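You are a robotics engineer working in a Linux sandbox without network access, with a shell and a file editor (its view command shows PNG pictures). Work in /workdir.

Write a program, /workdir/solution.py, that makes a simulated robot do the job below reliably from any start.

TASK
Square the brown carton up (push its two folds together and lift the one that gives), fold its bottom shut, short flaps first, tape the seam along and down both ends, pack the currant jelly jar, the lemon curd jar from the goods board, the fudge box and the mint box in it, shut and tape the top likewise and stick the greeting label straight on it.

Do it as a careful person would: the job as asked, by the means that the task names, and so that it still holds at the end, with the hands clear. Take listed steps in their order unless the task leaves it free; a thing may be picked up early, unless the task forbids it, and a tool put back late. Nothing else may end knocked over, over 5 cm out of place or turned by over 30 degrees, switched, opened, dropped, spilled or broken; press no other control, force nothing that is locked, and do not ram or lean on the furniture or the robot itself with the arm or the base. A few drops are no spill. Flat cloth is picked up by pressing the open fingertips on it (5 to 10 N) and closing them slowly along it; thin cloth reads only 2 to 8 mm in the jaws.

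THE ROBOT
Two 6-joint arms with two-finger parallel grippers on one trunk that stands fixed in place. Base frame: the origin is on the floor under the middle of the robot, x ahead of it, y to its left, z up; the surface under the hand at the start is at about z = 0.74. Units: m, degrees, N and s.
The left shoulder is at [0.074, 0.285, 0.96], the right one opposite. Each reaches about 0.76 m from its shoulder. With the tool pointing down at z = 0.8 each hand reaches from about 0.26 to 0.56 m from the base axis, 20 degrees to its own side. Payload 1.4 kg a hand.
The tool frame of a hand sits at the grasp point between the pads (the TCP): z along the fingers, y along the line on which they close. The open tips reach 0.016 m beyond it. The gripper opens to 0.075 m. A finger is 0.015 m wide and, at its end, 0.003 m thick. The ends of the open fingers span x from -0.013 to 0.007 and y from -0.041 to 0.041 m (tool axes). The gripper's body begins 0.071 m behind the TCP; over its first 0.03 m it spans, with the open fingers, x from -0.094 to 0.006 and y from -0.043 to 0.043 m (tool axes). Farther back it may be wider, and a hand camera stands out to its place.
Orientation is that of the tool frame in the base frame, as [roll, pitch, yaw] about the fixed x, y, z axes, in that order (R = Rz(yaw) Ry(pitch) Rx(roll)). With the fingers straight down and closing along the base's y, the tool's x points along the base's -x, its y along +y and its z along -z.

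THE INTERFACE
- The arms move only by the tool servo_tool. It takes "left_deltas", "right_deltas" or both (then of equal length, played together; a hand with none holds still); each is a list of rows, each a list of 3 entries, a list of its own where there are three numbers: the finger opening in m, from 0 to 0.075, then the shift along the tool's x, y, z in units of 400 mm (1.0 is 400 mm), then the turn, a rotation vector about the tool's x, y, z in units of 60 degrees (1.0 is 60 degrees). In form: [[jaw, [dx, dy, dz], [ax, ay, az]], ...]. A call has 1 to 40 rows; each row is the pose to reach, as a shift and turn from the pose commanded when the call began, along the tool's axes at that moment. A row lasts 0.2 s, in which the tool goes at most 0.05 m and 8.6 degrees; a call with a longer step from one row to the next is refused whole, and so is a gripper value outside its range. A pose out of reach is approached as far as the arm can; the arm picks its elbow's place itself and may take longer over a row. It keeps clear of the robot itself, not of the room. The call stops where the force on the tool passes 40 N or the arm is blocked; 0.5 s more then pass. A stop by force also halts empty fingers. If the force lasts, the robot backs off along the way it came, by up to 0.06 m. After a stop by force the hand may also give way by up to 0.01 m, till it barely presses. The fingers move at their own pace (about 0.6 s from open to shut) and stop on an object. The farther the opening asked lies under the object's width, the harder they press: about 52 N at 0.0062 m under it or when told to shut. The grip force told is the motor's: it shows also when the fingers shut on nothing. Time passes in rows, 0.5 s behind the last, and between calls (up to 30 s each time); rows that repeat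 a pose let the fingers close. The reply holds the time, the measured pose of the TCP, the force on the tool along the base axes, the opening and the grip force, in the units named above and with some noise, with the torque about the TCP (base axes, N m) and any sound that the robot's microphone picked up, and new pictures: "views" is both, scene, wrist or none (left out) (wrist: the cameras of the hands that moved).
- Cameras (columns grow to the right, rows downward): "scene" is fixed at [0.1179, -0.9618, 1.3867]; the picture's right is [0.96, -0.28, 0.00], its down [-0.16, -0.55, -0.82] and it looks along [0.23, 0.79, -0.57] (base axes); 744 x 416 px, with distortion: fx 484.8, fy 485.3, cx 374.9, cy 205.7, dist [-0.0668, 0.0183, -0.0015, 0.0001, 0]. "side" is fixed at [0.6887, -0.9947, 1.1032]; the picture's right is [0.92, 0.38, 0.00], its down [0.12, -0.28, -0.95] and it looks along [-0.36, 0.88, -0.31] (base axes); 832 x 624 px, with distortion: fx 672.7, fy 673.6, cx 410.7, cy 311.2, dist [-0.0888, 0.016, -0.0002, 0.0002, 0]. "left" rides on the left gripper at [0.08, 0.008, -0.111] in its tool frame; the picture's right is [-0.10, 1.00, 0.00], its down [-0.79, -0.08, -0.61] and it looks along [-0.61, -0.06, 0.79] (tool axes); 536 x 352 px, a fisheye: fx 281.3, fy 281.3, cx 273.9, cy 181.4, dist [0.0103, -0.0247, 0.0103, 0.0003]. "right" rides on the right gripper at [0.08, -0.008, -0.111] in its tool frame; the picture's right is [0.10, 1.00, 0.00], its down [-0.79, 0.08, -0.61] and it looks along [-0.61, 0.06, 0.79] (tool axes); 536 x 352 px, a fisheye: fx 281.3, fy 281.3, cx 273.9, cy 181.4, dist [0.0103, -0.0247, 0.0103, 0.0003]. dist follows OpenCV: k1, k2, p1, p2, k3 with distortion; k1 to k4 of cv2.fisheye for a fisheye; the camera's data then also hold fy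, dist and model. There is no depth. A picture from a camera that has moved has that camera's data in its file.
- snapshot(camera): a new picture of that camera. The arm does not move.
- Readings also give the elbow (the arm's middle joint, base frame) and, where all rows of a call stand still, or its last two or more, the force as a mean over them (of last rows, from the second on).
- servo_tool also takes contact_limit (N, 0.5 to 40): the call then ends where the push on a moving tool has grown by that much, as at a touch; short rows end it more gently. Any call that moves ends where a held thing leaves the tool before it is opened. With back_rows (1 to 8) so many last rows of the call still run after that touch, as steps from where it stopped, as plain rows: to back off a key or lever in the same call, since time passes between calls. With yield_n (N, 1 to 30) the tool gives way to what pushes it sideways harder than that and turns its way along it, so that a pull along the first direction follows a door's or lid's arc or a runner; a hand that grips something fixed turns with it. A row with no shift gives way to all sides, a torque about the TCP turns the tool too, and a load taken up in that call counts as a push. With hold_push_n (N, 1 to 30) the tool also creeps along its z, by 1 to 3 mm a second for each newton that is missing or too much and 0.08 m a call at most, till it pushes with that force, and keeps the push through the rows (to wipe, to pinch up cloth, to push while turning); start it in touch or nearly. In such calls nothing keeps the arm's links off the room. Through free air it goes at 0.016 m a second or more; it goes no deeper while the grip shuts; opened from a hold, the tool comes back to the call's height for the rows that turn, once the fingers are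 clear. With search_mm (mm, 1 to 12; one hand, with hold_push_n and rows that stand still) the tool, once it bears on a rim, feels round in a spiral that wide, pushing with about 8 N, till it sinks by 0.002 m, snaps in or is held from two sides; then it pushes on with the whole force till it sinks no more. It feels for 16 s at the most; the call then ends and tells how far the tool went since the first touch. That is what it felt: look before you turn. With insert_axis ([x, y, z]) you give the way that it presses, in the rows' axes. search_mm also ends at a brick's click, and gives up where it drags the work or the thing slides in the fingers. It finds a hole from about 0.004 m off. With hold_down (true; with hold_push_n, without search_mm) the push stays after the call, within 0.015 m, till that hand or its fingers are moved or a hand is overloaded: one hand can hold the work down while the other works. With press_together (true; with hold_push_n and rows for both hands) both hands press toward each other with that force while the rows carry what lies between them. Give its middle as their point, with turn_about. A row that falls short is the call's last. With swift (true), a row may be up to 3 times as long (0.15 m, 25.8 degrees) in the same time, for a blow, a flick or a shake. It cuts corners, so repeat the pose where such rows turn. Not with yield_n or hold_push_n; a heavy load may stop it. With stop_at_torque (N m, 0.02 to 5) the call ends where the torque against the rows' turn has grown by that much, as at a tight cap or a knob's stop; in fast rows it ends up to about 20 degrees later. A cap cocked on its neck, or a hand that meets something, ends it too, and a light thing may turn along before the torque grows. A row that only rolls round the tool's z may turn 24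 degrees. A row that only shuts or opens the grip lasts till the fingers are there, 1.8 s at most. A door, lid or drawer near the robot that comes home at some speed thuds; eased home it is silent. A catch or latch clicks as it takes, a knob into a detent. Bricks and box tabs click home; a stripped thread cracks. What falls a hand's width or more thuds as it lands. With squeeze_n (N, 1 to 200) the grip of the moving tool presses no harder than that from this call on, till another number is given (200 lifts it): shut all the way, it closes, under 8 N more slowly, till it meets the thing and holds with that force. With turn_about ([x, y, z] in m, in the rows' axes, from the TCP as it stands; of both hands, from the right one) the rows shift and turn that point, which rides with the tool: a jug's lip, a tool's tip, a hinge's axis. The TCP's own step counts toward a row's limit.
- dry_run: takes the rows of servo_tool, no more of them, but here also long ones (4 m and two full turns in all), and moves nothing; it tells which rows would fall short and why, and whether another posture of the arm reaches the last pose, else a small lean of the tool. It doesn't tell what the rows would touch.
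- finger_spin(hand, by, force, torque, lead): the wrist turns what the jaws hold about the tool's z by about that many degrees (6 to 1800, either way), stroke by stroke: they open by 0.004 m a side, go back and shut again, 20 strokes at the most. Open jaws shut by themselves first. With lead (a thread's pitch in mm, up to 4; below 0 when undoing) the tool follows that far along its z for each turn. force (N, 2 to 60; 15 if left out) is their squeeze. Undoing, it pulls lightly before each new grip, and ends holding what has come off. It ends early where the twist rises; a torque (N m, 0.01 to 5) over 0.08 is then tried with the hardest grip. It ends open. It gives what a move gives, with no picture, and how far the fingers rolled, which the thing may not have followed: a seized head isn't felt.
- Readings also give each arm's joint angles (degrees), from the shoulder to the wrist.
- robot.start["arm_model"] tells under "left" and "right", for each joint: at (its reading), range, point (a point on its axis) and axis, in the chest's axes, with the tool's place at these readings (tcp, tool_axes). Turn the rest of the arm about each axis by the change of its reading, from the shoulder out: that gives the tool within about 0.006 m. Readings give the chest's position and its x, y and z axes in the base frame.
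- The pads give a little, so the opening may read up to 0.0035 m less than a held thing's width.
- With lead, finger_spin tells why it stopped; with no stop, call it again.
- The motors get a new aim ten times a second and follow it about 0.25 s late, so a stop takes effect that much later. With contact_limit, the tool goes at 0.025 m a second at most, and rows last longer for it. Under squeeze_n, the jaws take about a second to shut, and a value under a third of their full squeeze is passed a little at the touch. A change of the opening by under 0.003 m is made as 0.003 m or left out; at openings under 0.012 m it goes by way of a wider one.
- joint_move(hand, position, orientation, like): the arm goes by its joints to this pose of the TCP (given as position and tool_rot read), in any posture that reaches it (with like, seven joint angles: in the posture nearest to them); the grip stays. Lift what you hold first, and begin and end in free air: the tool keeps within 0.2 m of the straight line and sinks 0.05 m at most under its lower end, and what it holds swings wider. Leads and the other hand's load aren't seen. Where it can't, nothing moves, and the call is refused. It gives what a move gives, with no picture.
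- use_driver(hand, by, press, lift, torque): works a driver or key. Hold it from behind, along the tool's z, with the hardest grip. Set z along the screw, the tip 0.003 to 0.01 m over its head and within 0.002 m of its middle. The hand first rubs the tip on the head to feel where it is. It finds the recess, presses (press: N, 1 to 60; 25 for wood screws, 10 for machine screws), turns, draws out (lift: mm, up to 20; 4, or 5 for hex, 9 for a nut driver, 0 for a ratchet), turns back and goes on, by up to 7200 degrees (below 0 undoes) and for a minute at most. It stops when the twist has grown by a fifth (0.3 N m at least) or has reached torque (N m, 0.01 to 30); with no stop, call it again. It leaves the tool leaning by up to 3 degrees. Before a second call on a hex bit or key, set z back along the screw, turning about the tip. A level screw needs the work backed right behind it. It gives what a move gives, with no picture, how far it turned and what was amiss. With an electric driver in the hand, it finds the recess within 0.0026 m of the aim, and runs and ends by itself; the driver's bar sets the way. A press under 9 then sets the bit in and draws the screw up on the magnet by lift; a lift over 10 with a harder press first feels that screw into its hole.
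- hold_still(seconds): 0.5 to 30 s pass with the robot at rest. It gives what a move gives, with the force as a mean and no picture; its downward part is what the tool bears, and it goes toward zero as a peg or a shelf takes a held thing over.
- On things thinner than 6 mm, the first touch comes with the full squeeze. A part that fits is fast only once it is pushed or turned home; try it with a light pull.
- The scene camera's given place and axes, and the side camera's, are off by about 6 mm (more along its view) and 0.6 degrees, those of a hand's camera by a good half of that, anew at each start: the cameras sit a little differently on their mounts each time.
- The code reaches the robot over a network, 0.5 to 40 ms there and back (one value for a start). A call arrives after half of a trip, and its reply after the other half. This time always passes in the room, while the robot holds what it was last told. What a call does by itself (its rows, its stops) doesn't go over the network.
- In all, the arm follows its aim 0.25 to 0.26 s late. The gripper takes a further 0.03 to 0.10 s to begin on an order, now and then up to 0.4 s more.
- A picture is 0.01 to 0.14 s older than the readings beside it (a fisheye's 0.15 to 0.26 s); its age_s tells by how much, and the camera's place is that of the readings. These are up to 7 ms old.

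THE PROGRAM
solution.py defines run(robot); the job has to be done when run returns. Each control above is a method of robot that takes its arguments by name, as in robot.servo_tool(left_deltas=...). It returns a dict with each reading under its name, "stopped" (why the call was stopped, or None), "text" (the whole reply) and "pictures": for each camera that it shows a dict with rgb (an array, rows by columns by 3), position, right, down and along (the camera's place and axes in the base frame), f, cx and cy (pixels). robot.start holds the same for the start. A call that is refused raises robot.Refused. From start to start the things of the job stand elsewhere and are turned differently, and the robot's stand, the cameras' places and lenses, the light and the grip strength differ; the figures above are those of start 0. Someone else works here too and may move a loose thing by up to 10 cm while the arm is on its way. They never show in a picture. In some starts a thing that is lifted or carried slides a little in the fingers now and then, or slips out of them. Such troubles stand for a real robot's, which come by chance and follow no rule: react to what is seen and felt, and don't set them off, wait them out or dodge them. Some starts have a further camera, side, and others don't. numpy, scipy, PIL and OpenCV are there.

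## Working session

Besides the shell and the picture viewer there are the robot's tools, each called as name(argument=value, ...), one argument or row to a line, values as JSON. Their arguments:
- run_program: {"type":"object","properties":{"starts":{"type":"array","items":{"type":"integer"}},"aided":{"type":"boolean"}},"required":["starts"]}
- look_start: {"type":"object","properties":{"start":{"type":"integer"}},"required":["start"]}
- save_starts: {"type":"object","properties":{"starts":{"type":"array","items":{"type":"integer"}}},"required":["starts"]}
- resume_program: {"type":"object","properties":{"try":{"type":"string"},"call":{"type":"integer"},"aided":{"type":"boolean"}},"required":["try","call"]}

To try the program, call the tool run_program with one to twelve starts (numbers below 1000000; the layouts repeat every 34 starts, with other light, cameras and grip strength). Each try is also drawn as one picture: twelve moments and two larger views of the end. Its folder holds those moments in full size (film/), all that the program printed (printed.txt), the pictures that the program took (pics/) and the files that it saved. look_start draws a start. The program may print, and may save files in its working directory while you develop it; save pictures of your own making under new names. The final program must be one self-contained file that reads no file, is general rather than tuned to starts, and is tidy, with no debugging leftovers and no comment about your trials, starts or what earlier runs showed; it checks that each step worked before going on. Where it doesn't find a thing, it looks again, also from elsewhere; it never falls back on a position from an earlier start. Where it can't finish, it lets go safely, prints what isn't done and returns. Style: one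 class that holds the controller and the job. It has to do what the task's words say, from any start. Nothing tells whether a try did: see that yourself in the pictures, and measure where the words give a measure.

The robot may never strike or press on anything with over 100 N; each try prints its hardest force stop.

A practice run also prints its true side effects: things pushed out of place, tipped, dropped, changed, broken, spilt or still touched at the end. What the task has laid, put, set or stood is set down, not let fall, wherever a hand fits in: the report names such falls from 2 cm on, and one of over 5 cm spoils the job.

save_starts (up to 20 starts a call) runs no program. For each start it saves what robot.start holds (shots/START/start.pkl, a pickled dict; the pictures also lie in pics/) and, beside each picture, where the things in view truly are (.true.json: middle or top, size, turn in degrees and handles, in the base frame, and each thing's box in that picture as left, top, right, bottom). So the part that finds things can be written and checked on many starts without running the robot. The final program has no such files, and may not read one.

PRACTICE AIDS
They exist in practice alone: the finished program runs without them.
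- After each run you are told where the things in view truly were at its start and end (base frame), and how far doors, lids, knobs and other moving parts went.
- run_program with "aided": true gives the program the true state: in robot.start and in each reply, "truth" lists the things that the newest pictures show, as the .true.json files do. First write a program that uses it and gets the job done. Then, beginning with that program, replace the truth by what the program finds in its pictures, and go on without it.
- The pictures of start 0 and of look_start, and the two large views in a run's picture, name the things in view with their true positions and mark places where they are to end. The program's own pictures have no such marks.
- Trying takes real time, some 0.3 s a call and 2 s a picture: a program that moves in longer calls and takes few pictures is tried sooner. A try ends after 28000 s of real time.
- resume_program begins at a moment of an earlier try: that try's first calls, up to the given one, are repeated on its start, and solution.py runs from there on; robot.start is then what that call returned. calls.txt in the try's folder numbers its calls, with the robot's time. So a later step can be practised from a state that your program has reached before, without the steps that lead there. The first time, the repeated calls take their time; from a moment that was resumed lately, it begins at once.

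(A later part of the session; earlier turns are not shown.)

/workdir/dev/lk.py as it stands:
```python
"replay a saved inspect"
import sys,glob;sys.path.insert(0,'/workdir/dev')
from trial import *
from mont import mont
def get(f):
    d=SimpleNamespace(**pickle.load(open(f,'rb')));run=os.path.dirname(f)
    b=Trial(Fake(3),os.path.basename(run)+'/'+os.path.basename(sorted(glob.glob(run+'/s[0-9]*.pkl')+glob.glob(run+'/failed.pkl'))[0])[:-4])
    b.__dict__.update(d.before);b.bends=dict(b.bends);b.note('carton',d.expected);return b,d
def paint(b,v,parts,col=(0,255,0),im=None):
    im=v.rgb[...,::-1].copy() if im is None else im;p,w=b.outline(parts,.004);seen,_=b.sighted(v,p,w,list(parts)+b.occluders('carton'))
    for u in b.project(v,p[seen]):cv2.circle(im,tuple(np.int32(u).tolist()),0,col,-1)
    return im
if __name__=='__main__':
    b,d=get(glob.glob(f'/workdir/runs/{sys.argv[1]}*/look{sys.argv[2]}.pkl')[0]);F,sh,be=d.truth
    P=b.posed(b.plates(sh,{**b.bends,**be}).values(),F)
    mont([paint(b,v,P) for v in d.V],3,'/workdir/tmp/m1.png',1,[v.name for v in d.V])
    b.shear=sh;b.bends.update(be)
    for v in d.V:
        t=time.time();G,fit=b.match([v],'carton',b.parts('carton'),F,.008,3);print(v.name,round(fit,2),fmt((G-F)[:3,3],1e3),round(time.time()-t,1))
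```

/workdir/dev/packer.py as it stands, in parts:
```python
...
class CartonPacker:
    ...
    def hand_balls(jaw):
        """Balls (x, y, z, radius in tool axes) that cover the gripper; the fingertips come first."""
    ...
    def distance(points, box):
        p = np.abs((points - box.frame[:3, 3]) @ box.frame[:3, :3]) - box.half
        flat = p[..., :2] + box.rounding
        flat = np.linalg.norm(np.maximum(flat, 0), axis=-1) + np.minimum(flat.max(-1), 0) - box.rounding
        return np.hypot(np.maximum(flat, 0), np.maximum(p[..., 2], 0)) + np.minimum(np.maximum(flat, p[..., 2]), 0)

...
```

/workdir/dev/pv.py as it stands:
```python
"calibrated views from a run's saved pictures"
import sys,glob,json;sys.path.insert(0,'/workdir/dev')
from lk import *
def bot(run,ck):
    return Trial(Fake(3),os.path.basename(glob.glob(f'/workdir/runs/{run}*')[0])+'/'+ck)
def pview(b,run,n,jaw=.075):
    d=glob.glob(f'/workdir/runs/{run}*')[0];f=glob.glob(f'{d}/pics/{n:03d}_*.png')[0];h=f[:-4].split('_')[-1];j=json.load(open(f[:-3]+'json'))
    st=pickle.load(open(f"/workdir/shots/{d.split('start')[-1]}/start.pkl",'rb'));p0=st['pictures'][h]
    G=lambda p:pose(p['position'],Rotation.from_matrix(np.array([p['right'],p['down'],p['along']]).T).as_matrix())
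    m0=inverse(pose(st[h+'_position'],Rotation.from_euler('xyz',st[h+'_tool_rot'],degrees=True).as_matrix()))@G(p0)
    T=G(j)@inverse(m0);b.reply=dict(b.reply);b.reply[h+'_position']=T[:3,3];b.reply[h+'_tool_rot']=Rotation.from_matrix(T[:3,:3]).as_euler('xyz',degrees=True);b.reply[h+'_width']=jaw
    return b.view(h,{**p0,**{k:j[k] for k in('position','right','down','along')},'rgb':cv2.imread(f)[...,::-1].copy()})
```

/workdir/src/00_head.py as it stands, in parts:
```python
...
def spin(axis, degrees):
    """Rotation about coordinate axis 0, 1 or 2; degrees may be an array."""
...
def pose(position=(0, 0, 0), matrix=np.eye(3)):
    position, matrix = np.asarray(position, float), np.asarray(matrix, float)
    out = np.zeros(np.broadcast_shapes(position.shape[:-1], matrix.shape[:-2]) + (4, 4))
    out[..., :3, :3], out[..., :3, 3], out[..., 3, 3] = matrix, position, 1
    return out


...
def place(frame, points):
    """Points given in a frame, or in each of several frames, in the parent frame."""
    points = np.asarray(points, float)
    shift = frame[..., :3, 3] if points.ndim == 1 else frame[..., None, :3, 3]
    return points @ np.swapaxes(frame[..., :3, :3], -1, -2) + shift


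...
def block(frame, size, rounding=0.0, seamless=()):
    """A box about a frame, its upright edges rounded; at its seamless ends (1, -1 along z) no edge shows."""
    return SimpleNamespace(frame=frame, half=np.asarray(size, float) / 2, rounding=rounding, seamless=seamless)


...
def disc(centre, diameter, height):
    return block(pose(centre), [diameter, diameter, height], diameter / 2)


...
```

```bash
cd /workdir
cat > tmp/t2.py <<'E'
import sys;sys.path.insert(0,'/workdir/dev')
from pv import *
from scipy.optimize import differential_evolution as de
b=bot('078','s5')
JB=b.hand_balls(.060);BB=b.hand_balls(.057)
def hand(x,y,z,psi,lean,pitch=0):
    return pose([x,y,z],spin(2,psi)@spin(0,lean)@spin(1,pitch)@np.diag([1,-1,-1.]))
def inside(p,r):return np.minimum(.105-np.abs(p[:,0]),.075-np.abs(p[:,1]))-r
def outside(p,r):return np.hypot(np.maximum(np.abs(p[:,0])-.1085,0),np.maximum(np.abs(p[:,1])-.0785,0))-r
ring=np.c_[np.cos(np.linspace(0,6.283,25)),np.sin(np.linspace(0,6.283,25)),np.zeros(25)]*.027
rect=np.array([(x,y,z) for x in np.linspace(-.035,.035,8) for y in np.linspace(-.025,.025,6) for z in(0,.042) if abs(x)==.035 or abs(y)==.025])
def evaluate(v,full=False):
    items=[];G=[];out=[]
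    for k in range(4):
        x,y,psi,lean,off=v[5*k:5*k+5];jar=k<2
        if jar:
            T=hand(x,y,.06,psi,0,off*250);pts=ring+[x,y,.03];solid=disc([x,y,.036],.054,.072);B=JB;rest=(x,y)
        else:
            T=hand(x,y,.047*np.cos(np.radians(lean))+.025*abs(np.sin(np.radians(lean)))+.002,psi,lean);B=BB
            F=T@pose([-off,0,.047],np.diag([1,-1,-1.]));pts=place(F,rect)
            e=place(F,[0,-.025*np.sign(lean),0]);c=e+spin(2,psi)@[0,.025*np.sign(lean),0];c[2]=.021
            solid=block(pose(c,spin(2,psi)),[.07,.05,.042]);rest=c[:2]
        c=place(T,B[:,:3]);body=B[:,0]<.015
        g=dict(body=inside(c[body],B[body,3]).min(),cam=outside(c[-1:],B[-1:,3]).min(),item=inside(pts,0).min()+.002)
        if not jar:g['rest']=inside(place(solid.frame,rect),0).min()+.006
        for i,s in enumerate(items):
            low=pts.copy();low[:,2]=.02
            g[f'i{i}']=b.distance(low,s).min();g[f'h{i}']=(b.distance(c,s)-B[:,3]).min()+.001
        items.append(solid);G+=list(g.values());out.append((np.round(rest,3),{k:round(x*1e3) for k,x in g.items()}))
    G=np.array(G)
    if full:return out
    return np.log(np.exp(-G/.0012).sum())*.0012+.00008*(abs(v[13])+abs(v[18]))+.00008*250*(abs(v[4])+abs(v[9]))
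top=float(sys.argv[1])
bounds=[(-.08,-.01),(-.05,.05),(-35,top),(0,0),(-.03,.005)]*2+[(-.08,.08),(-.05,.05),(-35,top),(-18,18),(-.018,.018)]*2
for seed in range(3):
    r=de(evaluate,bounds,seed=seed,maxiter=220,popsize=6,tol=1e-6,mutation=(.4,.8),recombination=.8,polish=True)
    print(round(-r.fun*1e3,1))
    for k,o in enumerate(evaluate(r.x,True)):print('  ',r.x[5*k:5*k+5].round(3),*o)
E
export OMP_NUM_THREADS=1; (timeout 550 python3 tmp/t2.py 172 > tmp/o1.txt &  timeout 550 python3 tmp/t2.py 185 > tmp/o2.txt; wait); cat tmp/o1.txt tmp/o2.txt
```

```text
-0.3
   [ -0.072   0.006 171.736   0.     -0.   ] [-0.072  0.006] {'body': 10, 'cam': 30, 'item': 8}
   [ -0.072   0.006 171.865   0.     -0.   ] [-0.072  0.006] {'body': 10, 'cam': 30, 'item': 8, 'i0': 0, 'h0': 2}
   [ 0.071 -0.003  0.048 -0.001  0.007] [ 0.065 -0.003] {'body': 15, 'cam': 30, 'item': 7, 'rest': 11, 'i0': 75, 'h0': 47, 'i1': 75, 'h1': 47}
   [-0.002  0.05  87.117  0.001  0.018] [-0.003  0.032] {'body': 16, 'cam': 38, 'item': 9, 'rest': 13, 'i0': 16, 'h0': 8, 'i1': 16, 'h1': 8, 'i2': 8, 'h2': 14}
-2.6
   [ -0.067   0.021 151.348   0.     -0.   ] [-0.067  0.021] {'body': 3, 'cam': 15, 'item': 13}
   [ -0.067   0.021 151.363   0.      0.   ] [-0.067  0.021] {'body': 3, 'cam': 15, 'item': 13, 'i0': 0, 'h0': 2}
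   [ -0.056   0.016 155.663  -0.001  -0.003] [-0.058  0.017] {'body': 3, 'cam': 6, 'item': 7, 'rest': 11, 'i0': -2, 'h0': 2, 'i1': -2, 'h1': 2}
   [ 0.033  0.032 89.233 -0.003  0.   ] [0.033 0.032] {'body': 7, 'cam': 21, 'item': 10, 'rest': 14, 'i0': 48, 'h0': 32, 'i1': 48, 'h1': 32, 'i2': 24, 'h2': 16}
-1.6
   [ -0.039   0.04  105.767   0.     -0.   ] [-0.039  0.04 ] {'body': 10, 'cam': 25, 'item': 10}
   [ -0.039   0.04  106.782   0.     -0.   ] [-0.039  0.04 ] {'body': 10, 'cam': 25, 'item': 10, 'i0': 0, 'h0': 2}
   [  0.06   -0.03   -0.002 -14.627  -0.007] [ 0.067 -0.043] {'body': 4, 'cam': 18, 'item': 5, 'rest': 9, 'i0': 58, 'h0': 17, 'i1': 58, 'h1': 17}
   [ 0.053  0.018 20.846  0.     0.011] [0.042 0.015] {'body': 4, 'cam': 5, 'item': 23, 'rest': 27, 'i0': 15, 'h0': 10, 'i1': 15, 'h1': 10, 'i2': 4, 'h2': 5}
-0.9
   [ -0.036   0.038 100.597   0.     -0.   ] [-0.036  0.038] {'body': 11, 'cam': 25, 'item': 12}
   [ -0.036   0.038 100.37    0.     -0.   ] [-0.036  0.038] {'body': 11, 'cam': 25, 'item': 12, 'i0': 0, 'h0': 2}
   [ 0.056 -0.02  -0.    -5.702 -0.   ] [ 0.056 -0.025] {'body': 3, 'cam': 14, 'item': 16, 'rest': 20, 'i0': 40, 'h0': 18, 'i1': 40, 'h1': 18}
   [ 0.038  0.034 90.    -0.    -0.004] [0.038 0.039] {'body': 9, 'cam': 23, 'item': 3, 'rest': 7, 'i0': 23, 'h0': 11, 'i1': 23, 'h1': 11, 'i2': 3, 'h2': 19}
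4.3
   [-0.01   0.04  97.026  0.     0.   ] [-0.01  0.04] {'body': 15, 'cam': 28, 'item': 10}
   [ -0.071  -0.006 185.      0.      0.005] [-0.071 -0.006] {'body': 10, 'cam': 32, 'item': 9, 'i0': 23, 'h0': 8}
   [  0.078  -0.027  -0.    -18.      0.018] [ 0.06  -0.043] {'body': 11, 'cam': 37, 'item': 12, 'rest': 13, 'i0': 30, 'h0': 12, 'i1': 69, 'h1': 47}
   [ 0.068  0.024 -0.    14.881  0.006] [0.062 0.036] {'body': 10, 'cam': 26, 'item': 10, 'rest': 14, 'i0': 10, 'h0': 18, 'i1': 71, 'h1': 35, 'i2': 18, 'h2': 10}
-1.8
   [-0.01   0.034 95.665  0.    -0.   ] [-0.01   0.034] {'body': 9, 'cam': 22, 'item': 16}
   [ -0.073  -0.009 184.836   0.     -0.   ] [-0.073 -0.009] {'body': 8, 'cam': 31, 'item': 7, 'i0': 22, 'h0': 8}
   [-0.011  0.042 95.515 -0.     0.008] [-0.01   0.034] {'body': 17, 'cam': 30, 'item': 6, 'rest': 10, 'i0': -2, 'h0': 0, 'i1': 15, 'h1': 6}
   [ 0.066  0.003  0.259 -0.001  0.003] [0.063 0.003] {'body': 14, 'cam': 25, 'item': 9, 'rest': 13, 'i0': 12, 'h0': 9, 'i1': 74, 'h1': 44, 'i2': 11, 'h2': 30}
```

```bash
cd /workdir; python3 - <<'E'
s=open('tmp/t2.py').read()
s=s[:s.index('for seed in range(3)')]+'''
from scipy.optimize import minimize
S={'A':[-.015,.04,97,0,0, -.072,-.006,170,0,0, .07,-.027,0,-16,.01, .068,.024,0,14,.006],
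'B':[-.074,-.008,170,0,0, -.035,.042,97,0,0, .06,-.025,0,-16,.0, .034,.04,90,0,.005],
'C':[-.074,-.008,170,0,0, -.025,.042,97,0,0, .07,-.027,0,-16,.01, .068,.024,0,14,.006],
'D':[-.015,.04,97,0,0, -.072,-.006,170,0,0, .06,-.025,0,-16,.0, .04,.04,90,0,.005],
'E':[-.04,.04,97,0,0, -.01,.04,97,0,0, -.065,-.02,170,14,.0, .066,.0,0,0,.005]}
for n,v in S.items():
    if n=='E':continue
    sc=np.tile([.01,.01,10,5,.01],4);bd=np.array(bounds)/sc[:,None]
    r=minimize(lambda u:evaluate(u*sc)*1e3,np.array(v)/sc,bounds=bd,method='L-BFGS-B',options=dict(maxiter=200));x=r.x*sc
    print(n,round(-r.fun,1))
    for k,o in enumerate(evaluate(x,True)):print('  ',x[5*k:5*k+5].round(3),*o)
'''
open('tmp/t2.py','w').write(s)
E
export OMP_NUM_THREADS=1; (timeout 550 python3 tmp/t2.py 170 > tmp/o1.txt &  timeout 550 python3 tmp/t2.py 185 > tmp/o2.txt; wait); cat tmp/o1.txt tmp/o2.txt
```

```text
A 2.6
   [-0.012  0.04  97.     0.     0.001] [-0.012  0.04 ] {'body': 16, 'cam': 28, 'item': 10}
   [ -0.07    0.007 170.      0.      0.004] [-0.07   0.007] {'body': 9, 'cam': 29, 'item': 10, 'i0': 13, 'h0': 6}
   [  0.071  -0.027  -0.174 -16.021   0.01 ] [ 0.061 -0.041] {'body': 8, 'cam': 29, 'item': 11, 'rest': 15, 'i0': 31, 'h0': 9, 'i1': 69, 'h1': 35}
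   [ 0.067  0.024  0.134 13.375  0.007] [0.061 0.035] {'body': 8, 'cam': 26, 'item': 11, 'rest': 15, 'i0': 11, 'h0': 19, 'i1': 69, 'h1': 41, 'i2': 16, 'h2': 8}
B 1.9
   [ -0.074   0.003 170.      0.      0.   ] [-0.074  0.003] {'body': 6, 'cam': 31, 'item': 6}
   [-0.022  0.045 77.324  0.    -0.   ] [-0.022  0.045] {'body': 7, 'cam': 31, 'item': 5, 'i0': 12, 'h0': 5}
   [  0.06   -0.022   0.    -10.753   0.   ] [ 0.06  -0.032] {'body': 7, 'cam': 18, 'item': 12, 'rest': 16, 'i0': 71, 'h0': 34, 'i1': 37, 'h1': 12}
   [ 0.045  0.03  90.    -2.494 -0.005] [0.047 0.035] {'body': 5, 'cam': 19, 'item': 7, 'rest': 11, 'i0': 67, 'h0': 45, 'i1': 15, 'h1': 6, 'i2': 7, 'h2': 23}
C 4.0
   [ -0.071   0.007 170.      0.      0.   ] [-0.071  0.007] {'body': 9, 'cam': 29, 'item': 9}
   [ -0.01    0.041 110.897   0.      0.   ] [-0.01   0.041] {'body': 10, 'cam': 24, 'item': 9, 'i0': 16, 'h0': 8}
   [  0.077  -0.027  -0.    -18.      0.016] [ 0.061 -0.043] {'body': 10, 'cam': 36, 'item': 11, 'rest': 13, 'i0': 71, 'h0': 40, 'i1': 31, 'h1': 12}
   [ 0.068  0.023  0.    14.011  0.006] [0.062 0.035] {'body': 10, 'cam': 27, 'item': 10, 'rest': 14, 'i0': 71, 'h0': 42, 'i1': 10, 'h1': 18, 'i2': 18, 'h2': 10}
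D 1.7
   [-0.017  0.044 96.999  0.    -0.   ] [-0.017  0.044] {'body': 19, 'cam': 32, 'item': 6}
   [ -0.074   0.005 170.      0.      0.001] [-0.074  0.005] {'body': 7, 'cam': 32, 'item': 6, 'i0': 15, 'h0': 5}
   [  0.06   -0.023  -0.189 -11.971   0.   ] [ 0.06  -0.034] {'body': 7, 'cam': 19, 'item': 12, 'rest': 16, 'i0': 33, 'h0': 8, 'i1': 72, 'h1': 33}
   [  0.053   0.031  89.811 -10.515  -0.004] [0.062 0.034] {'body': 6, 'cam': 19, 'item': 8, 'rest': 12, 'i0': 20, 'h0': 6, 'i1': 77, 'h1': 43, 'i2': 8, 'h2': 22}
A 2.8
   [-0.015  0.039 96.998  0.     0.001] [-0.015  0.039] {'body': 15, 'cam': 27, 'item': 11}
   [ -0.072   0.004 174.483   0.      0.005] [-0.072  0.004] {'body': 12, 'cam': 32, 'item': 8, 'i0': 12, 'h0': 6}
   [  0.07   -0.027  -0.471 -16.803   0.01 ] [ 0.06  -0.042] {'body': 9, 'cam': 29, 'item': 12, 'rest': 14, 'i0': 32, 'h0': 11, 'i1': 70, 'h1': 37}
   [ 0.067  0.024  2.034 13.384  0.007] [0.059 0.035] {'body': 9, 'cam': 26, 'item': 12, 'rest': 16, 'i0': 12, 'h0': 21, 'i1': 69, 'h1': 42, 'i2': 15, 'h2': 9}
B 3.7
   [ -0.071  -0.009 185.      0.     -0.   ] [-0.071 -0.009] {'body': 8, 'cam': 29, 'item': 9}
   [-0.033  0.042 86.784  0.     0.005] [-0.033  0.042] {'body': 9, 'cam': 33, 'item': 8, 'i0': 10, 'h0': 6}
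   [  0.06   -0.024   0.009 -14.066   0.   ] [ 0.06  -0.036] {'body': 9, 'cam': 18, 'item': 12, 'rest': 16, 'i0': 68, 'h0': 37, 'i1': 45, 'h1': 17}
   [ 0.039  0.038 90.    -0.001  0.005] [0.039 0.033] {'body': 8, 'cam': 26, 'item': 9, 'rest': 13, 'i0': 58, 'h0': 40, 'i1': 20, 'h1': 8, 'i2': 9, 'h2': 29}
C 4.7
   [ -0.07   -0.005 185.      0.     -0.001] [-0.07  -0.005] {'body': 11, 'cam': 27, 'item': 10}
   [ -0.01    0.04  110.286   0.      0.005] [-0.01  0.04] {'body': 10, 'cam': 26, 'item': 10, 'i0': 21, 'h0': 10}
   [  0.078  -0.027  -0.    -18.      0.018] [ 0.06  -0.043] {'body': 11, 'cam': 37, 'item': 12, 'rest': 13, 'i0': 68, 'h0': 46, 'i1': 30, 'h1': 13}
   [ 0.068  0.023  0.001 14.671  0.006] [0.062 0.036] {'body': 10, 'cam': 26, 'item': 10, 'rest': 14, 'i0': 70, 'h0': 35, 'i1': 10, 'h1': 19, 'i2': 18, 'h2': 10}
D 3.0
   [-0.028  0.043 97.     0.     0.   ] [-0.028  0.043] {'body': 19, 'cam': 31, 'item': 7}
   [ -0.073  -0.009 185.      0.      0.005] [-0.073 -0.009] {'body': 7, 'cam': 34, 'item': 7, 'i0': 15, 'h0': 6}
   [  0.06   -0.023  -0.013 -12.854   0.   ] [ 0.059 -0.035] {'body': 8, 'cam': 18, 'item': 13, 'rest': 17, 'i0': 40, 'h0': 14, 'i1': 70, 'h1': 39}
   [ 0.043  0.037 90.    -2.423  0.003] [0.045 0.034] {'body': 7, 'cam': 25, 'item': 8, 'rest': 12, 'i0': 19, 'h0': 7, 'i1': 65, 'h1': 43, 'i2': 8, 'h2': 30}
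```

```bash
cd /workdir; cat src/76_tape.py src/78_turn.py
```

```text
    # ------------------------------------------------------------------ taping

    @staticmethod
    def gun_grips(rolled):
        """Tool poses in the gun's frame: the one kind is for taping, the other reaches it where it lies."""
        return pose([-0.087, -0.024, 0.029], attitude(0, [12, 5, 19], 180) if rolled else attitude(0, [35, 25, 45]))

    def plan_gun(self, frames, rolled):
        """The right hand's best grip on the gun at each of some frames, and its worth."""
        grips = self.gun_grips(rolled)
        tools = np.array(frames) @ grips[:, None]
        tools = np.concatenate([tools, backed(tools, 0.06)], 1)
        best, worth = self.choose("right", tools, [0, 0.001, 0.001], 0.012, jaw=0.05, skip=FINGERTIPS,
                                  ignore=["tape gun"], other=False)
        return SimpleNamespace(hand="right", grip=grips[best], worth=worth)

    def parking_place(self):
        """A place near the gun's own where it can be taken in the grip for taping."""
        home = self.gun_home
        x, y, turn = options(np.arange(max(self.edge + 0.1, 0.32), 0.53, 0.02), home[1, 3] + np.arange(-0.02, 0.07, 0.02),
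                             np.arange(65, 116, 10))
        frames = pose(np.c_[x, y, 0 * x + TABLE], spin(2, turn + np.degrees(np.arctan2(y + 0.3, x - 0.06))))
        points = place(frames, GUN_BALLS[:, :3])
        room = np.minimum(self.room(points, ("tape gun",)) - 0.05,
                          self.distance(points, block(self.at["carton"], [0.22, 0.16, 0.3])).min(-1) - 0.14)
        ease = np.min([self.solve("right", frames[:, None] @ self.gun_grips(rolled))[1].max(1) for rolled in (0, 1)], 0)
        return frames[np.argmax(np.minimum(ease, 15) * 0.005 + np.minimum(room, 0) - 0.1 * np.abs(y - home[1, 3]))]

    def take_gun(self, rolled, also=()):
        """Pick the tape gun up by its handle, in a grip that serves at other frames too."""
        for attempt in range(3):
            grip = self.reach_for("tape gun", lambda: self.plan_gun([self.at["tape gun"], *also], rolled), 0.05, 0.06).grip
            tool = self.at["tape gun"] @ grip
            if self.grasp("right", tool, 0.022, 200, 0.06):
                self.take("tape gun", "right", inverse(grip), 0.46, GUN_BALLS, (-0.01, -0.015, 0.029))
                self.line(right=shifted(tool, 0.04 * UP), speed=0.05, hold=1)
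                return
        raise Unfinished("the tape gun cannot be gripped")

    def put_down(self, hand, frame, jaw, back=0.06):
        """Set what a hand bears down at a frame and let go of it."""
        load = self.load[hand]
        tool = frame @ inverse(load.frame)
        self.make_way(hand, tool)
        self.go(hand, shifted(tool, 0.03 * UP), speed=0.15)
        self.settle(hand, within=0.004, tries=1)
        self.line(**{hand: shifted(tool, 0.002 * UP)}, speed=0.025)
        self.load[hand] = None
        self.line(**{hand: tool}, hold=2, push={hand: -UP})
        self.leave(hand, jaw, backed(tool, back))
        self.note(load.name, frame)

    def move_gun(self, frame):
        self.take_gun(False, [frame])
        self.put_down("right", frame, 0.05)

    def rolling_gun(self, seam, stops):
        """Tool poses that have the roller's axis at places (along, up) of the seam's frame, the gun leaning onward."""
        along, up, lean = np.transpose(stops)
        axes = spin(1, lean) @ aim(EY, -UP)
        return seam @ pose(np.stack([along, 0 * along, up], -1), axes) @ pose(-ROLLER) @ inverse(self.load["right"].frame)

    def plan_shutting(self, seam, other):
        """Where the left hand's open fingertips press both long flaps down, out of the gun's way."""
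        along, pitch, turn = options([0.04, 0.055, 0.07], np.arange(20, 56, 5), [-15, 0, 15])
        tools = seam @ tip_at(np.outer(along, EX), attitude(180 + turn, pitch))
        cost = 0.1 * np.abs(along - 0.05) + 0.0001 * (np.abs(pitch - 38) + 2 * np.abs(turn))
        best, worth = self.choose("left", np.stack([shifted(tools, z * UP) for z in (0.08, 0)], 1), cost, 0.012, jaw=OPEN,
                                  ignore=("carton",) + self.packed, other=other)
        return SimpleNamespace(tool=tools[best], worth=worth)

    def plan_steadying(self, seam, others):
        """Where a left fingertip, leaning enough to grip, holds the carton down beside the gun's way."""
        spots = place(seam, lattice(np.arange(-0.06, 0.081, 0.02), [-0.05], [0]))
        yaw, lean, roll = options(np.arange(-180, 180, 10), [49, 53], [90, -90])
        tools = tip_at(spots[:, None], attitude(yaw, lean, roll)).reshape(-1, 4, 4)
        q, margin = self.solve("left", tools)
        tools, q = tools[margin > 2], q[margin > 2]
        balls = self.arm_balls("left", q, 0, FINGERTIPS)
        gap = np.min([self.apart("left", *balls, other) for other in others], 0)
        cost = 0.02 * tools[:, 2, 2] + 0.03 * np.linalg.norm(tools[:, :3, 3] - seam[:3, 3], axis=1) - np.minimum(gap, 0.03)
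        best, worth = self.choose("left", np.stack([shifted(tools, z * UP) for z in (0.02, 0)], 1), cost, 0.012, jaw=0,
                                  skip=FINGERTIPS, ignore=("carton",) + self.packed, other=False,
                                  extra=[block(seam @ pose(-0.06 * UP), [0.217, 0.157, 0.1])])
        return SimpleNamespace(tool=tools[best], worth=min(worth, gap[best]))

    def roll(self, seam, stops, speed=0.025, hold=0):
        """Move the gun through stops; says how many stretches of tape were heard to come off."""
        heard = len(self.sounds)
        if not self.line(right=self.rolling_gun(seam, stops), speed=speed, hold=hold):
            raise Unfinished("the tape gun was stopped")
        return self.sounds[heard:].count("rip")

    def bear(self, seam, onward, down):
        """Press the roller on the carton while the left hand holds against it; says whether tape came off."""
        heard, force, weight = len(self.sounds), onward * seam[:3, 0], self.push["left"][2] * UP
        self.lean(left=weight - (0.6 if weight.any() else 1) * force, right=force - down * UP, rows=5)
        return "rip" in self.sounds[heard:]

    def stamp(self, seam, stop, onward, down):
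        """Bring the roller up to the carton and press until the tape takes: 1 if it does, else 0."""
        self.settle("right", within=0.003)
        self.roll(seam, [stop], 0.02)
        return int(any(self.bear(seam, force * onward, force * down) for force in (5.5, 7)))

    def tack(self, end):
        """Press the long flaps flat and fix them with a short strip, since tape takes only on a shut carton."""
        seam, r = self.seam(end), ROLLER_RADIUS
        start, stop = (-SEAM_END, r, FIRST_LEAN), (0.0, r, FIRST_LEAN)
        hold = self.plan_shutting(seam, self.solve("right", self.rolling_gun(seam, [stop]))[0][0]).tool
        self.go("left", shifted(hold, 0.08 * UP), OPEN)
        self.settle("left")
        self.line(left=shifted(hold, 0.02 * UP), speed=0.04, push={"left": -5 * UP})
        self.jaw["left"] = 0.026
        self.line(left=shifted(hold, 0.002 * UP), speed=0.02, hold=3, push={"left": -HOLDING * UP})
        if self.miss("left")[2] > 0.012:
            raise Unfinished("the flaps do not go down")
        self.bends.update({(end, side): 90.0 for side in HINGE})
        self.note("carton", self.at["carton"])
        self.go("right", self.rolling_gun(seam, [np.add(start, [0, 0.016, 0])])[0])
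        self.stamp(seam, start, 0, 1)
        self.bear(seam, 0.8, 7)
        stretches = self.roll(seam, [stop])
        self.bear(seam, 0, 0)
        self.roll(seam, [(-0.02, r + 0.03, FIRST_LEAN), (-0.1, r + 0.09, FIRST_LEAN)], 0.1)
        self.line(left=shifted(hold, 0.012 * UP), speed=0.02, push={"left": 0 * UP})
        self.line(left=shifted(hold, 0.06 * UP))
        return stretches >= 3

    def lay_tape(self, end):
        """Run the gun up one end wall, along the seam and down the other, and cut; says whether all was laid."""
        seam, r, first, last = self.seam(end), ROLLER_RADIUS, FIRST_LEAN, LAST_LEAN
        wall, onward, deep, high = LENGTH / 2 + CARD + r, seam[:3, 0], -0.046, -0.011
        along = [(-0.02, r, first + 5), (0.04, r, 35), (SEAM_END, r, last - 4)]
        others = self.solve("right", self.rolling_gun(seam, along + [(wall + 0.012, r, last), (wall, deep, last)]))[0]
        steady = self.plan_steadying(seam, others).tool
        self.go("right", self.rolling_gun(seam, [(-wall - 0.015, deep, first)])[0])
        self.go("left", shifted(steady, 0.02 * UP), 0)
        self.line(left=steady, speed=0.025)
        self.lean(left=-HOLDING * UP)
        rising = self.stamp(seam, (-wall, deep, first), 1, 0)
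        heard = len(self.sounds)
        for more in (0, 0.004, 0.008):
            rising += self.roll(seam, [(-wall, high + more, first)], 0.02, 1) if rising < 3 else 0
        seam = shifted(seam, np.clip(self.miss("right") @ onward - 0.003, -0.01, 0.015) * onward)
        self.bear(seam, 0, 0)
        self.roll(seam, [(-wall - 0.006, high, first), (-wall - 0.002, r + 0.004, first), (-SEAM_END, r + 0.012, first)], 0.04)
        self.stamp(seam, (-SEAM_END, r, first), 0, 1)
        self.bear(seam, 0.8, 7)
        self.roll(seam, along, hold=1)
        self.bear(seam, 0, 0)
        self.roll(seam, [(SEAM_END + 0.005, r + 0.005, last), (wall + 0.012, r, last), (wall + 0.012, high, last)], 0.04)
        sinking = self.stamp(seam, (wall, high, last), -1, 0)
        seam = shifted(seam, np.clip(self.miss("right") @ onward + 0.003, -0.015, 0.01) * onward)
        for more in (0, 0.005):
            sinking += self.roll(seam, [(wall, deep - more, last)], 0.02, 1) if sinking < 3 else 0
        whole = min(rising, sinking) >= 3 and "snap" not in self.sounds[heard:]
        heard = len(self.sounds)
        for lean in (40, 34, 28, 22):
            self.roll(seam, [(wall + 0.0003 * (42 - lean), deep, lean)], 0.02, 1)
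            if "snap" in self.sounds[heard:]:
                break
        self.bear(seam, 0, 0)
        self.roll(seam, [(wall + 0.025, deep, 35), (wall + 0.025, 0.04, 35)], 0.06)
        self.lean(left=0 * UP)
        self.line(left=shifted(steady, 0.025 * UP))
        return whole

    def tape(self, end):
        """Shut an end's folded flaps and tape them."""
        self.rest("left")
        if self.gun_home is None:
            self.gun_home = self.at["tape gun"]
            self.move_gun(self.parking_place())
        for attempt in range(2):
            self.bring(end, 0.03, 6)
            parked = self.at["tape gun"]
            self.take_gun(True)
            self.bearing["right"] = place(self.load["right"].frame, ROLLER)
            whole = (end in self.taped or self.tack(end)) and self.lay_tape(end)
            self.rest("left")
            self.put_down("right", parked, 0.05)
            self.taped += (end,)
            self.inspect(self.at["carton"])
            if whole:
                return
        raise Unfinished(f"the tape does not hold on the {end}")

    # ------------------------------------------------------------------ moving the taped carton

    def plan_pinch(self, middles, alongs):
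        """Fingertip poses on both end walls, leaning enough to grip, that follow a way of the point between them."""
        plan = SimpleNamespace(worth=np.inf, tools={}, middles=middles, alongs=alongs)
        turn, roll, lean = options(np.arange(-90, 91, 7.5), [1, -1], np.radians([48, 53]))
        bulk = block(pose(np.mean(middles, 0), aim(UP, alongs[len(alongs) // 2])), [0.216, 0.3, 0.26])
        for hand in HANDS:
            inward = SIDE[hand] * np.array(alongs)
            down = spin(0, turn) @ -UP
            axes = aim(np.outer(np.cos(lean), EX) + np.sin(lean)[:, None] * down, roll[:, None] * np.cross(down, EX))
            tools = tip_at(middles - 0.11 * inward, aim(UP, inward) @ axes[:, None])
            best, worth = self.choose(hand, tools, 0.00002 * np.abs(turn) + 0.02 * lean, 0.01, jaw=0, skip=FINGERTIPS,
                                      ignore=("carton",) + self.packed, other=False, extra=[bulk])
            plan.tools[hand], plan.worth = tools[best], min(plan.worth, worth)
        return plan

    def pinch(self, plan):
        """Press a fingertip on each end wall and move the carton by them."""
        tools, middles, alongs = self.feasible(plan, "hold the carton by its ends").tools, plan.middles, plan.alongs
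        self.make_way("left", tools["left"])
        for hand in HANDS:
            self.go(hand, shifted(tools[hand][0], -0.018 * SIDE[hand] * alongs[0]), 0)
        self.settle(*HANDS)
        self.line(*(tools[h][0] for h in HANDS), speed=0.02)
        self.lean(**{h: 7 * SIDE[h] * alongs[0] for h in HANDS})
        for k in range(1, len(middles)):
            lift = 0.5 * UP * (middles[k][2] > middles[k - 1][2] - 0.001)
            self.line(*(tools[h][k] for h in HANDS), speed=0.04, push={h: 7 * SIDE[h] * alongs[k] + lift for h in HANDS})
        self.lean(left=0 * UP, right=0 * UP)
        self.line(*(shifted(tools[h][-1], -0.02 * SIDE[h] * alongs[-1]) for h in HANDS), speed=0.04)

    def shove(self, target):
        """Slide the standing carton toward a frame, turning it by 30 degrees at most."""
        frame = self.at["carton"]
        turn = np.clip(wrap(heading(target[:3, 0]) - heading(frame[:3, 0]), 180), -30, 30)
        goal = pose(np.r_[target[:2, 3], frame[2, 3]], spin(2, turn) @ frame[:3, :3])
        way = np.array([blend(frame, goal, t) for t in (0, 0.5, 1)])
        along = way[:, :3, 0] * np.sign(frame[1, 0]) * [1, 1, 0]
        self.pinch(self.plan_pinch(way[:, :3, 3] - 0.02 * abs(frame[2, 2]) * UP, unit(along)))
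        self.inspect(goal)

    @staticmethod
    def tipped(frame, quarters):
        """The frame of the carton with a shut bottom after quarter turns about its seam."""
        axes = frame[:3, :3] @ spin(0, 90 * quarters)
        return pose(np.r_[frame[:2, 3], TABLE + (0.127, WIDTH / 2 + CARD, SHUT)[round(axes[2, 2]) + 1]], axes)

    def turn_over(self):
        """Stand the carton on its bottom: lifted by its ends off the middle, it tips over one edge and then the next."""
        for attempt in range(7):
            frame, home = self.at["carton"], self.work_places("top")[0][0]
            if frame[2, 2] > 0.9:
                return self.bring("top")
            along = unit(frame[:3, 0] * np.sign(frame[1, 0]) * [1, 1, 0])
            if frame[2, 2] < -0.9:
                onward, pivot, edge, carry = np.cross(along, UP), (-0.052, -0.008), (0.0785, -0.127), 0.08
            else:
                onward, pivot, edge, carry = -frame[:3, 2], (-0.038, -0.022), (SHUT, -0.0785), 0.045
            arm = np.subtract(edge, pivot)
            start = frame[:3, 3] + pivot[0] * onward + pivot[1] * UP
            high, low = TABLE + np.hypot(*arm) + 0.01, TABLE + arm[0]
            way = [(0, start[2]), ((carry - 0.05) / 2, high), (carry - 0.05, high), (carry, (high + low) / 2), (carry, low - 0.002)]
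            plan = self.plan_pinch(np.array([np.r_[start[:2] + ahead * onward[:2], z] for ahead, z in way]), [along] * len(way))
            if plan.worth < 0.003 or np.linalg.norm((frame - home)[:2, 3]) > 0.08:
                self.shove(home @ pose(matrix=spin(2, -14)))
                continue
            self.pinch(plan)
            quarter = round(np.cross(UP, onward) @ frame[:3, 0])
            frame = shifted(frame, (carry + pivot[0] - pivot[1]) * onward)
            self.inspect(self.tipped(frame, quarter), otherwise=[self.tipped(frame, k * quarter) for k in (0, 2, 3)])
        raise Unfinished("the carton does not turn over")
```

```bash
cd /workdir; cat src/74_fold.py src/82_label.py dev/onpaper.py; grep -n "def room" -A8 src/*.py
```

```text
    # ------------------------------------------------------------------ folding the flaps

    def other_plates(self, end, side):
        """The carton's parts but for one flap, and the goods in it, as they stand."""
        return [box for name, box in self.obstacles.items()
                if name.startswith(("carton",) + self.packed) and name != f"carton {end} {side}"]

    @staticmethod
    def rolling(choice, angle):
        """Tool poses, in the upright flap's frame: they bend it gripped, then press it on with the outer fingertip."""
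        along, first_slant, roll, last_slant, last_bend = choice
        t, opened = np.clip((angle - GRIPPED) / 30, 0, 1), angle > GRIPPED
        axes = (spin(0, min(angle, GRIPPED) * (1 - t) + last_bend * t) @ spin(1, first_slant * (1 - t) + last_slant * t)
                @ DOWN @ spin(2, roll))
        spot = np.multiply.outer(along, EX) + spin(0, angle) @ [0, 0.002 * opened, np.interp(angle, [55, 125], [0.056, 0.052])]
        return pose(spot, axes) @ pose(np.multiply.outer(opened * (roll / 90 - 1), 0.015 * EY) - TIP * UP)

    def plan_crease(self, end, side, last):
        """Which hand is to crease a short flap, and how."""
        upright = self.at["carton"] @ self.flap(end, side, 0, self.shear)
        choice = options(np.linspace(-0.06, 0.06, 9), np.arange(-60, 61, 10), [0, 180], np.arange(-40, 41, 10), [-20, -5, 10, 25])
        choice = choice[:, np.abs(choice[1] - choice[3]) <= 30]
        first = self.bends[end, side]
        tools = [upright @ self.rolling(choice, max(a, first)) for a in (0, 28, GRIPPED, GRIPPED + 1, 70, 85, last)]
        tools = np.stack([backed(tools[0], 0.035)] + tools + [shifted(tools[-2], 0.025 * UP)], 1)
        plans = []
        for hand in HANDS:
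            margin = self.solve(hand, tools)[1].min(1)
            able = np.flatnonzero(margin >= min(margin.max() - 3, 3))
            fit = self.fitting(tools[able], self.other_plates(end, side), 0.03, 4).min(1)
            cost = 0.00002 * np.abs(choice[1] - choice[3])[able] + 0.02 * np.abs(choice[0, able])
            best, worth = self.choose(hand, tools[able], cost, np.minimum(fit, 0.012), jaw=0.03, ignore=("carton",) + self.packed,
                                      other=False)
            plans.append(SimpleNamespace(hand=hand, choice=choice[:, able[best]], upright=upright, worth=worth))
        return max(plans, key=lambda plan: plan.worth)

    def crease(self, end, side, last):
        """Bend a short flap in past flat and hold it there, so that it stays low when it springs back."""
        plan, first = self.plan_crease(end, side, last), self.bends[end, side]
        hand = plan.hand

        def way(*angles):
            return {hand: [plan.upright @ self.rolling(plan.choice, angle) for angle in angles]}

        tool = way(first)[hand][0]
        self.make_way(hand, np.array(way(first, 55, last)[hand]))
        if first > GRIPPED:
            self.go(hand, shifted(tool, 0.03 * UP), 0.03)
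        elif self.take_flap(hand, tool, end, side, 0.03):
            self.bearing[hand] = place(inverse(tool), plan.upright[:3, 3])
            self.lean(**{hand: -7 * UP})
            self.line(**way(*np.linspace(first, GRIPPED, 5)[1:]), speed=0.05, turn_speed=25)
        else:
            return
        first = max(first, GRIPPED)
        self.jaw[hand], self.bearing[hand] = 0.03, np.array([0, 0.015 * (1 - plan.choice[2] / 90), TIP])
        self.line(**way(first + 2), speed=0.03, hold=2, push={hand: -6 * UP - plan.upright[:3, 1]})
        self.line(**way(*np.linspace(first, last, 8)[1:]), speed=0.04, turn_speed=25, hold=1, push={hand: -6 * UP})
        self.robot.hold_still(seconds=SETTING_TIME)
        back = way(last - 15, 85)[hand]
        self.line(**{hand: back + [shifted(back[1], 0.025 * UP)]}, speed=0.06, push={hand: [0 * UP] * 3})
        self.bearing[hand] = TIP * UP
        self.bends[end, side], self.shear = 0.6 * last, np.clip(self.shear, -4, 4)

    def seam(self, end):
        """A frame on the middle of the shut upper end: x along the seam to the left, z up."""
        frame = self.at["carton"]
        return pose(frame[:3, 3] + SHUT * UP, spin(2, heading(frame[:3, 0])))

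    def plan_long(self, end, side, other):
        """How the left hand is to grip a long flap so that it can bend it nearly flat."""
        frame, first = self.at["carton"], self.bends[end, side]
        grips, (along, reach, _, _) = self.flap_grips(side, [0.045, 0.055], np.arange(-100, 101, 10))
        tools = np.stack([frame @ self.flap(end, side, max(a, first), self.shear) @ grips for a in (0, 25, 50, 78)], 1)
        others = self.other_plates(end, side)
        fit = np.minimum(self.fitting(tools[:, 0], others + [self.obstacles[f"carton {end} {side}"]], 0.035),
                         2 * self.fitting(tools[:, 1:3], others, 0.004).min(1) + 0.004)
        fit = np.minimum(fit, self.fitting(tools[:, 3], [block(frame, [0.217, 0.157, 0.1])], 0.004) + 0.01)
        tools = np.concatenate([backed(tools[:, :1], 0.04), tools], 1)
        best, worth = self.choose("left", tools, 0.05 * (0.055 - reach), np.minimum(fit, 0.012), jaw=0.004,
                                  ignore=("carton",) + self.packed, other=other)
        return SimpleNamespace(grip=grips[best], worth=worth)

    def plan_holding(self, end):
        """Where the right hand's open fingertips hold both short flaps down, clear of the far long flap."""
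        seam = self.seam(end)
        rims = [FLAP * np.sin(np.radians(min(self.bends[end, side], 90))) for side in ("left", "right")]
        across, pitch, turn = options([0.01, 0.02, 0.03], np.arange(5, 31, 5), [-12, 0, 12])
        spots = np.c_[0 * across + (rims[0] - rims[1]) / 2, across, 0 * across - 0.011]
        tools = seam @ tip_at(spots, attitude(turn - 90, pitch))
        tools = np.stack([shifted(tools, 0.05 * UP), tools], 1)
        walls = [box for name, box in self.obstacles.items() if name.endswith(("front", "back"))]
        cost = 0.1 * np.abs(across - 0.02) + 0.0001 * (np.abs(pitch - 20) + 2 * np.abs(turn))
        best, worth = self.choose("right", tools, cost, np.minimum(self.fitting(tools, walls, OPEN).min(1), 0.008), jaw=OPEN,
                                  ignore=("carton",) + self.packed, other=False)
        return SimpleNamespace(tool=tools[best, 1], worth=worth)

    def fold_long(self, end, side, holding):
        """Bend a long flap over the short ones and hold it there; the right hand may keep those down at first."""
        frame, first = self.at["carton"], self.bends[end, side]
        if holding:
            hold = self.plan_holding(end).tool
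            self.make_way("right", hold)
            self.go("right", shifted(hold, 0.05 * UP), OPEN)
            self.settle("right")
            self.line(right=shifted(hold, -(hold[:3, 3] - self.seam(end)[:3, 3]) @ frame[:3, 0] * frame[:3, 0]), speed=0.04,
                      push={"right": -2.5 * UP})
        else:
            self.rest("right")
        grip = self.plan_long(end, side, True).grip

        def way(*angles):
            return [frame @ self.flap(end, side, angle, self.shear) @ grip for angle in angles]

        taken = self.take_flap("left", way(first)[0], end, side, 0.03)
        if taken:
            self.bearing["left"] = place(inverse(grip), np.clip(grip[0, 3], -0.06, 0.06) * EX)
            self.lean(left=-4 * UP)
            self.line(left=way(*np.linspace(first, max(first, 45), 6)[1:]), speed=0.05, turn_speed=25)
        if holding:
            self.line(right=shifted(backed(self.aimed("right"), 0.1), 0.01 * UP), push={"right": 0 * UP})
        if taken:
            self.line(left=way(55, 65, 78), speed=0.05, turn_speed=25)
            self.robot.hold_still(seconds=SETTING_TIME)
            self.line(left=way(65, 47), speed=0.05, push={"left": 0 * UP})
            self.bends.update({(end, side): 44.0, (end, "left"): 84.0, (end, "right"): 84.0})
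            self.note("carton", frame)
            self.leave("left", 0.025, self.off_flap("left", way(47)[0], end, side))

    def fold(self, end):
        """Fold one end's flaps in, the short ones first, each till it stays far enough down."""
        far, near = ("front", "back") if end == "bottom" else ("back", "front")
        over_jars = 105 if end == "top" else 122
        for side, last in (("left", over_jars), ("right", 122), (far, 78), (near, 78)):
            for attempt in range(5):
                if self.bends[end, side] > 0.6 * last - (13 if last == 78 else 9):
                    break
                if attempt == 4:
                    raise Unfinished(f"a {end} flap does not stay down")
                self.bring(end, 0.04, 14)
                if last == 78:
                    self.fold_long(end, side, side == far)
                else:
                    self.crease(end, side, last)
                self.inspect(self.at["carton"], 8 if last > 78 else 0, [(end, side)])

    # ------------------------------------------------------------------ the label

    def label_arc(self, angles):
        """Frames of the label, level and along the seam, as the pinched end comes down about the end that is stuck."""
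        angles = np.radians(angles)
        shift = np.c_[0.096 - 0.095 * np.cos(angles), 0 * angles - 0.022, 0.095 * np.sin(angles) - 0.0745]
        return self.seam("top") @ pose(matrix=spin(2, 180)) @ pose(shift)

    def plan_label(self):
        """The left hand pinches the end that overhangs the feeder, tilting the sheet about its short axis only."""
        tilt, turn, roll = options([22, 28, 34], np.arange(-50, 51, 10), [1, -1])
        grips = tip_at([-0.039, 0, 0.0745], spin(1, tilt) @ spin(2, turn) @ aim(EX, np.outer(roll, EY)))
        taken = self.at["label"] @ grips
        tools = np.stack([backed(taken, 0.05), taken] + [frame @ grips for frame in self.label_arc([50, 6])], 1)
        best, worth = self.choose("left", tools, 0.00005 * np.abs(turn) + 0.0002 * np.abs(tilt - 28), 0.006, jaw=0.014,
                                  skip=FINGERTIPS, ignore=["label"], other=False)
        return SimpleNamespace(hand="left", grip=grips[best], worth=worth)

    def stick_label(self):
        """Peel the label off its feeder, lay it on the top from its free end and press it down."""
        self.bring("top", 0.04, 14)
        self.rest("right")
        for attempt in range(4):
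            grip = self.reach_for("label", self.plan_label, 0.03, 0.05).grip
            frame = self.at["label"]
            self.line(left=frame @ grip, speed=0.03)
            self.settle("left")
            self.grip("left", 0, squeeze_n=200)
            self.line(left=frame @ shifted(grip, [-0.03, 0, 0.01]), speed=0.03)
            self.line(left=frame @ shifted(grip, [-0.1, 0, 0.06]), speed=0.05)
            break
        self.take("label", "left", inverse(grip), 0, np.array([(0, 0, 0.05, 0.035), (0.03, 0, 0.02, 0.035)]))
        arc = self.label_arc([52, 45, 35, 25, 15, 6]) @ grip
        self.go("left", shifted(arc[0], 0.015 * UP), speed=0.15)
        self.settle("left")
        self.line(left=arc[1:], speed=0.03)
        self.load["left"] = None
        lying = self.label_arc([0])[0]
        spots = place(lying, np.c_[[0.035, 0.005, -0.025, -0.047], [0] * 4, [0.0745] * 4])
        axes, _ = self.stance("right", spots[:1], cost=0.01 * STANCES[:, 2, 2], enough=0.02, ignore=["carton"],
                              extra=[block(self.at["carton"], [0.217, 0.157, 0.085])])
        self.go("right", tip_at(spots[0] + 0.025 * UP, axes), 0)
        self.settle("right", within=0.004, tries=1)
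        self.dab(spots[0], axes)
        self.jaw["left"] = 0.014
        self.line(left=shifted(arc[-1], 0.007 * UP), hold=3)
        self.line(left=shifted(backed(arc[-1], 0.03), 0.012 * UP), speed=0.03)
        self.line(left=shifted(backed(arc[-1], 0.07), 0.03 * UP), speed=0.05)
        self.rest("left")
        for spot in spots[1:]:
            self.line(right=[shifted(self.aimed("right"), 0.012 * UP), tip_at(spot + 0.012 * UP, axes)], speed=0.05,
                      push={"right": [0 * UP] * 4})
            self.dab(spot, axes)
        self.line(right=shifted(self.aimed("right"), 0.04 * UP), speed=0.05, push={"right": [0 * UP] * 4})
        self.note("label", lying)

    def dab(self, spot, axes):
        self.line(right=tip_at(spot, axes), speed=0.02)
        self.lean(right=-6 * UP)
import sys;sys.path.insert(0,'/workdir/dev')
from paper import *
import traceback
class Paper(X):
    def __getattribute__(s,k):
        v=object.__getattribute__(s,k)
        if k.startswith('plan_') :
            def f(*a,**kw):
                p=v(*a,**kw)
                if sys._getframe(1).f_code.co_name not in('squaring_place','plan_packing') and not s.quiet:s.out.append(f"{k[5:9]}{getattr(p,'hand',' ')[0].strip().upper()}{p.worth*1e3:.0f}")
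                return p
            return f
        return v
    quiet=False
    def look_around(s):pass
    def inspect(s,expected,*a,**k):s.note('carton',expected);s.rest(*HANDS);return expected
    def size_up(s,views,frame,*a,**k):return frame,1
    def locate(s,name,hand):return s.at[name]
    def snap(s,n):return None
    def confirm(s,views,name,frame,*a):return frame
    def grip(s,hand,jaw,*a,**k):
        super().grip(hand,jaw,*a,**k);f=sys._getframe(1).f_code.co_name;return sys._getframe(1).f_locals['width'] if f=='grasp' else .003
    def roll(s,*a,**k):super().roll(*a,**k);return 3
    def line(s,left=None,right=None,**k):
        for h,p in zip(HANDS,(left,right)):
            if p is not None:
                m=s.solve(h,np.reshape(p,(-1,4,4)))[1].min()
                if m<1.5:f=sys._getframe(1);f=f.f_back if f.f_code.co_name in('roll','leave') and f.f_back.f_code.co_name!='roll' else f.f_back.f_back if f.f_code.co_name=='roll' else f;s.out.append(f'<{h[0]}{m:.0f}@{f.f_lineno}>')
        return super().line(left,right,**k)
    def stamp(s,*a):super().stamp(*a);return True
    def miss(s,h):return 0*UP
    fake=.003
    def drag(s,t):s.out.append('drag');super().drag(t)
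def go(n):
    b=Paper(Dry(n));layout(b,n);b.out=[];t=time.time()
    try:
        for name,step in b.steps():step();b.out.append('|')
    except Exception as e:b.out.append(f"FAILED {e!r} {[f'{f.name}:{f.lineno}' for f in traceback.extract_tb(e.__traceback__)[1:]]}")
    print(n,*b.out,f"{b.reply['time']:.0f}s/{time.time()-t:.0f}s",flush=True)
import faulthandler
for n in map(int,sys.argv[1:]):faulthandler.dump_traceback_later(240,exit=True);go(n)
src/70_square.py:15:    def room(self, points, but=("carton",)):
src/70_square.py-16-        """Least distance of points [..., point] from the things on the table."""
src/70_square.py-17-        others = [box for name, box in self.obstacles.items() if not name.startswith(but + ("table",))]
src/70_square.py-18-        return np.min([self.distance(points, box).min(-1) for box in others], 0)
src/70_square.py-19-
src/70_square.py-20-    def plan_squaring(self, frame):
src/70_square.py-21-        """The left fingertip pins the strip of the front flap that sticks out, the right one swings the fold up."""
src/70_square.py-22-        ground = self.ground(frame)
src/70_square.py-23-        along, lean, tilt, roll = options([0.12, 0.1, 0.08], [36, 41], np.arange(-49, 22, 7), [0, 180])
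```

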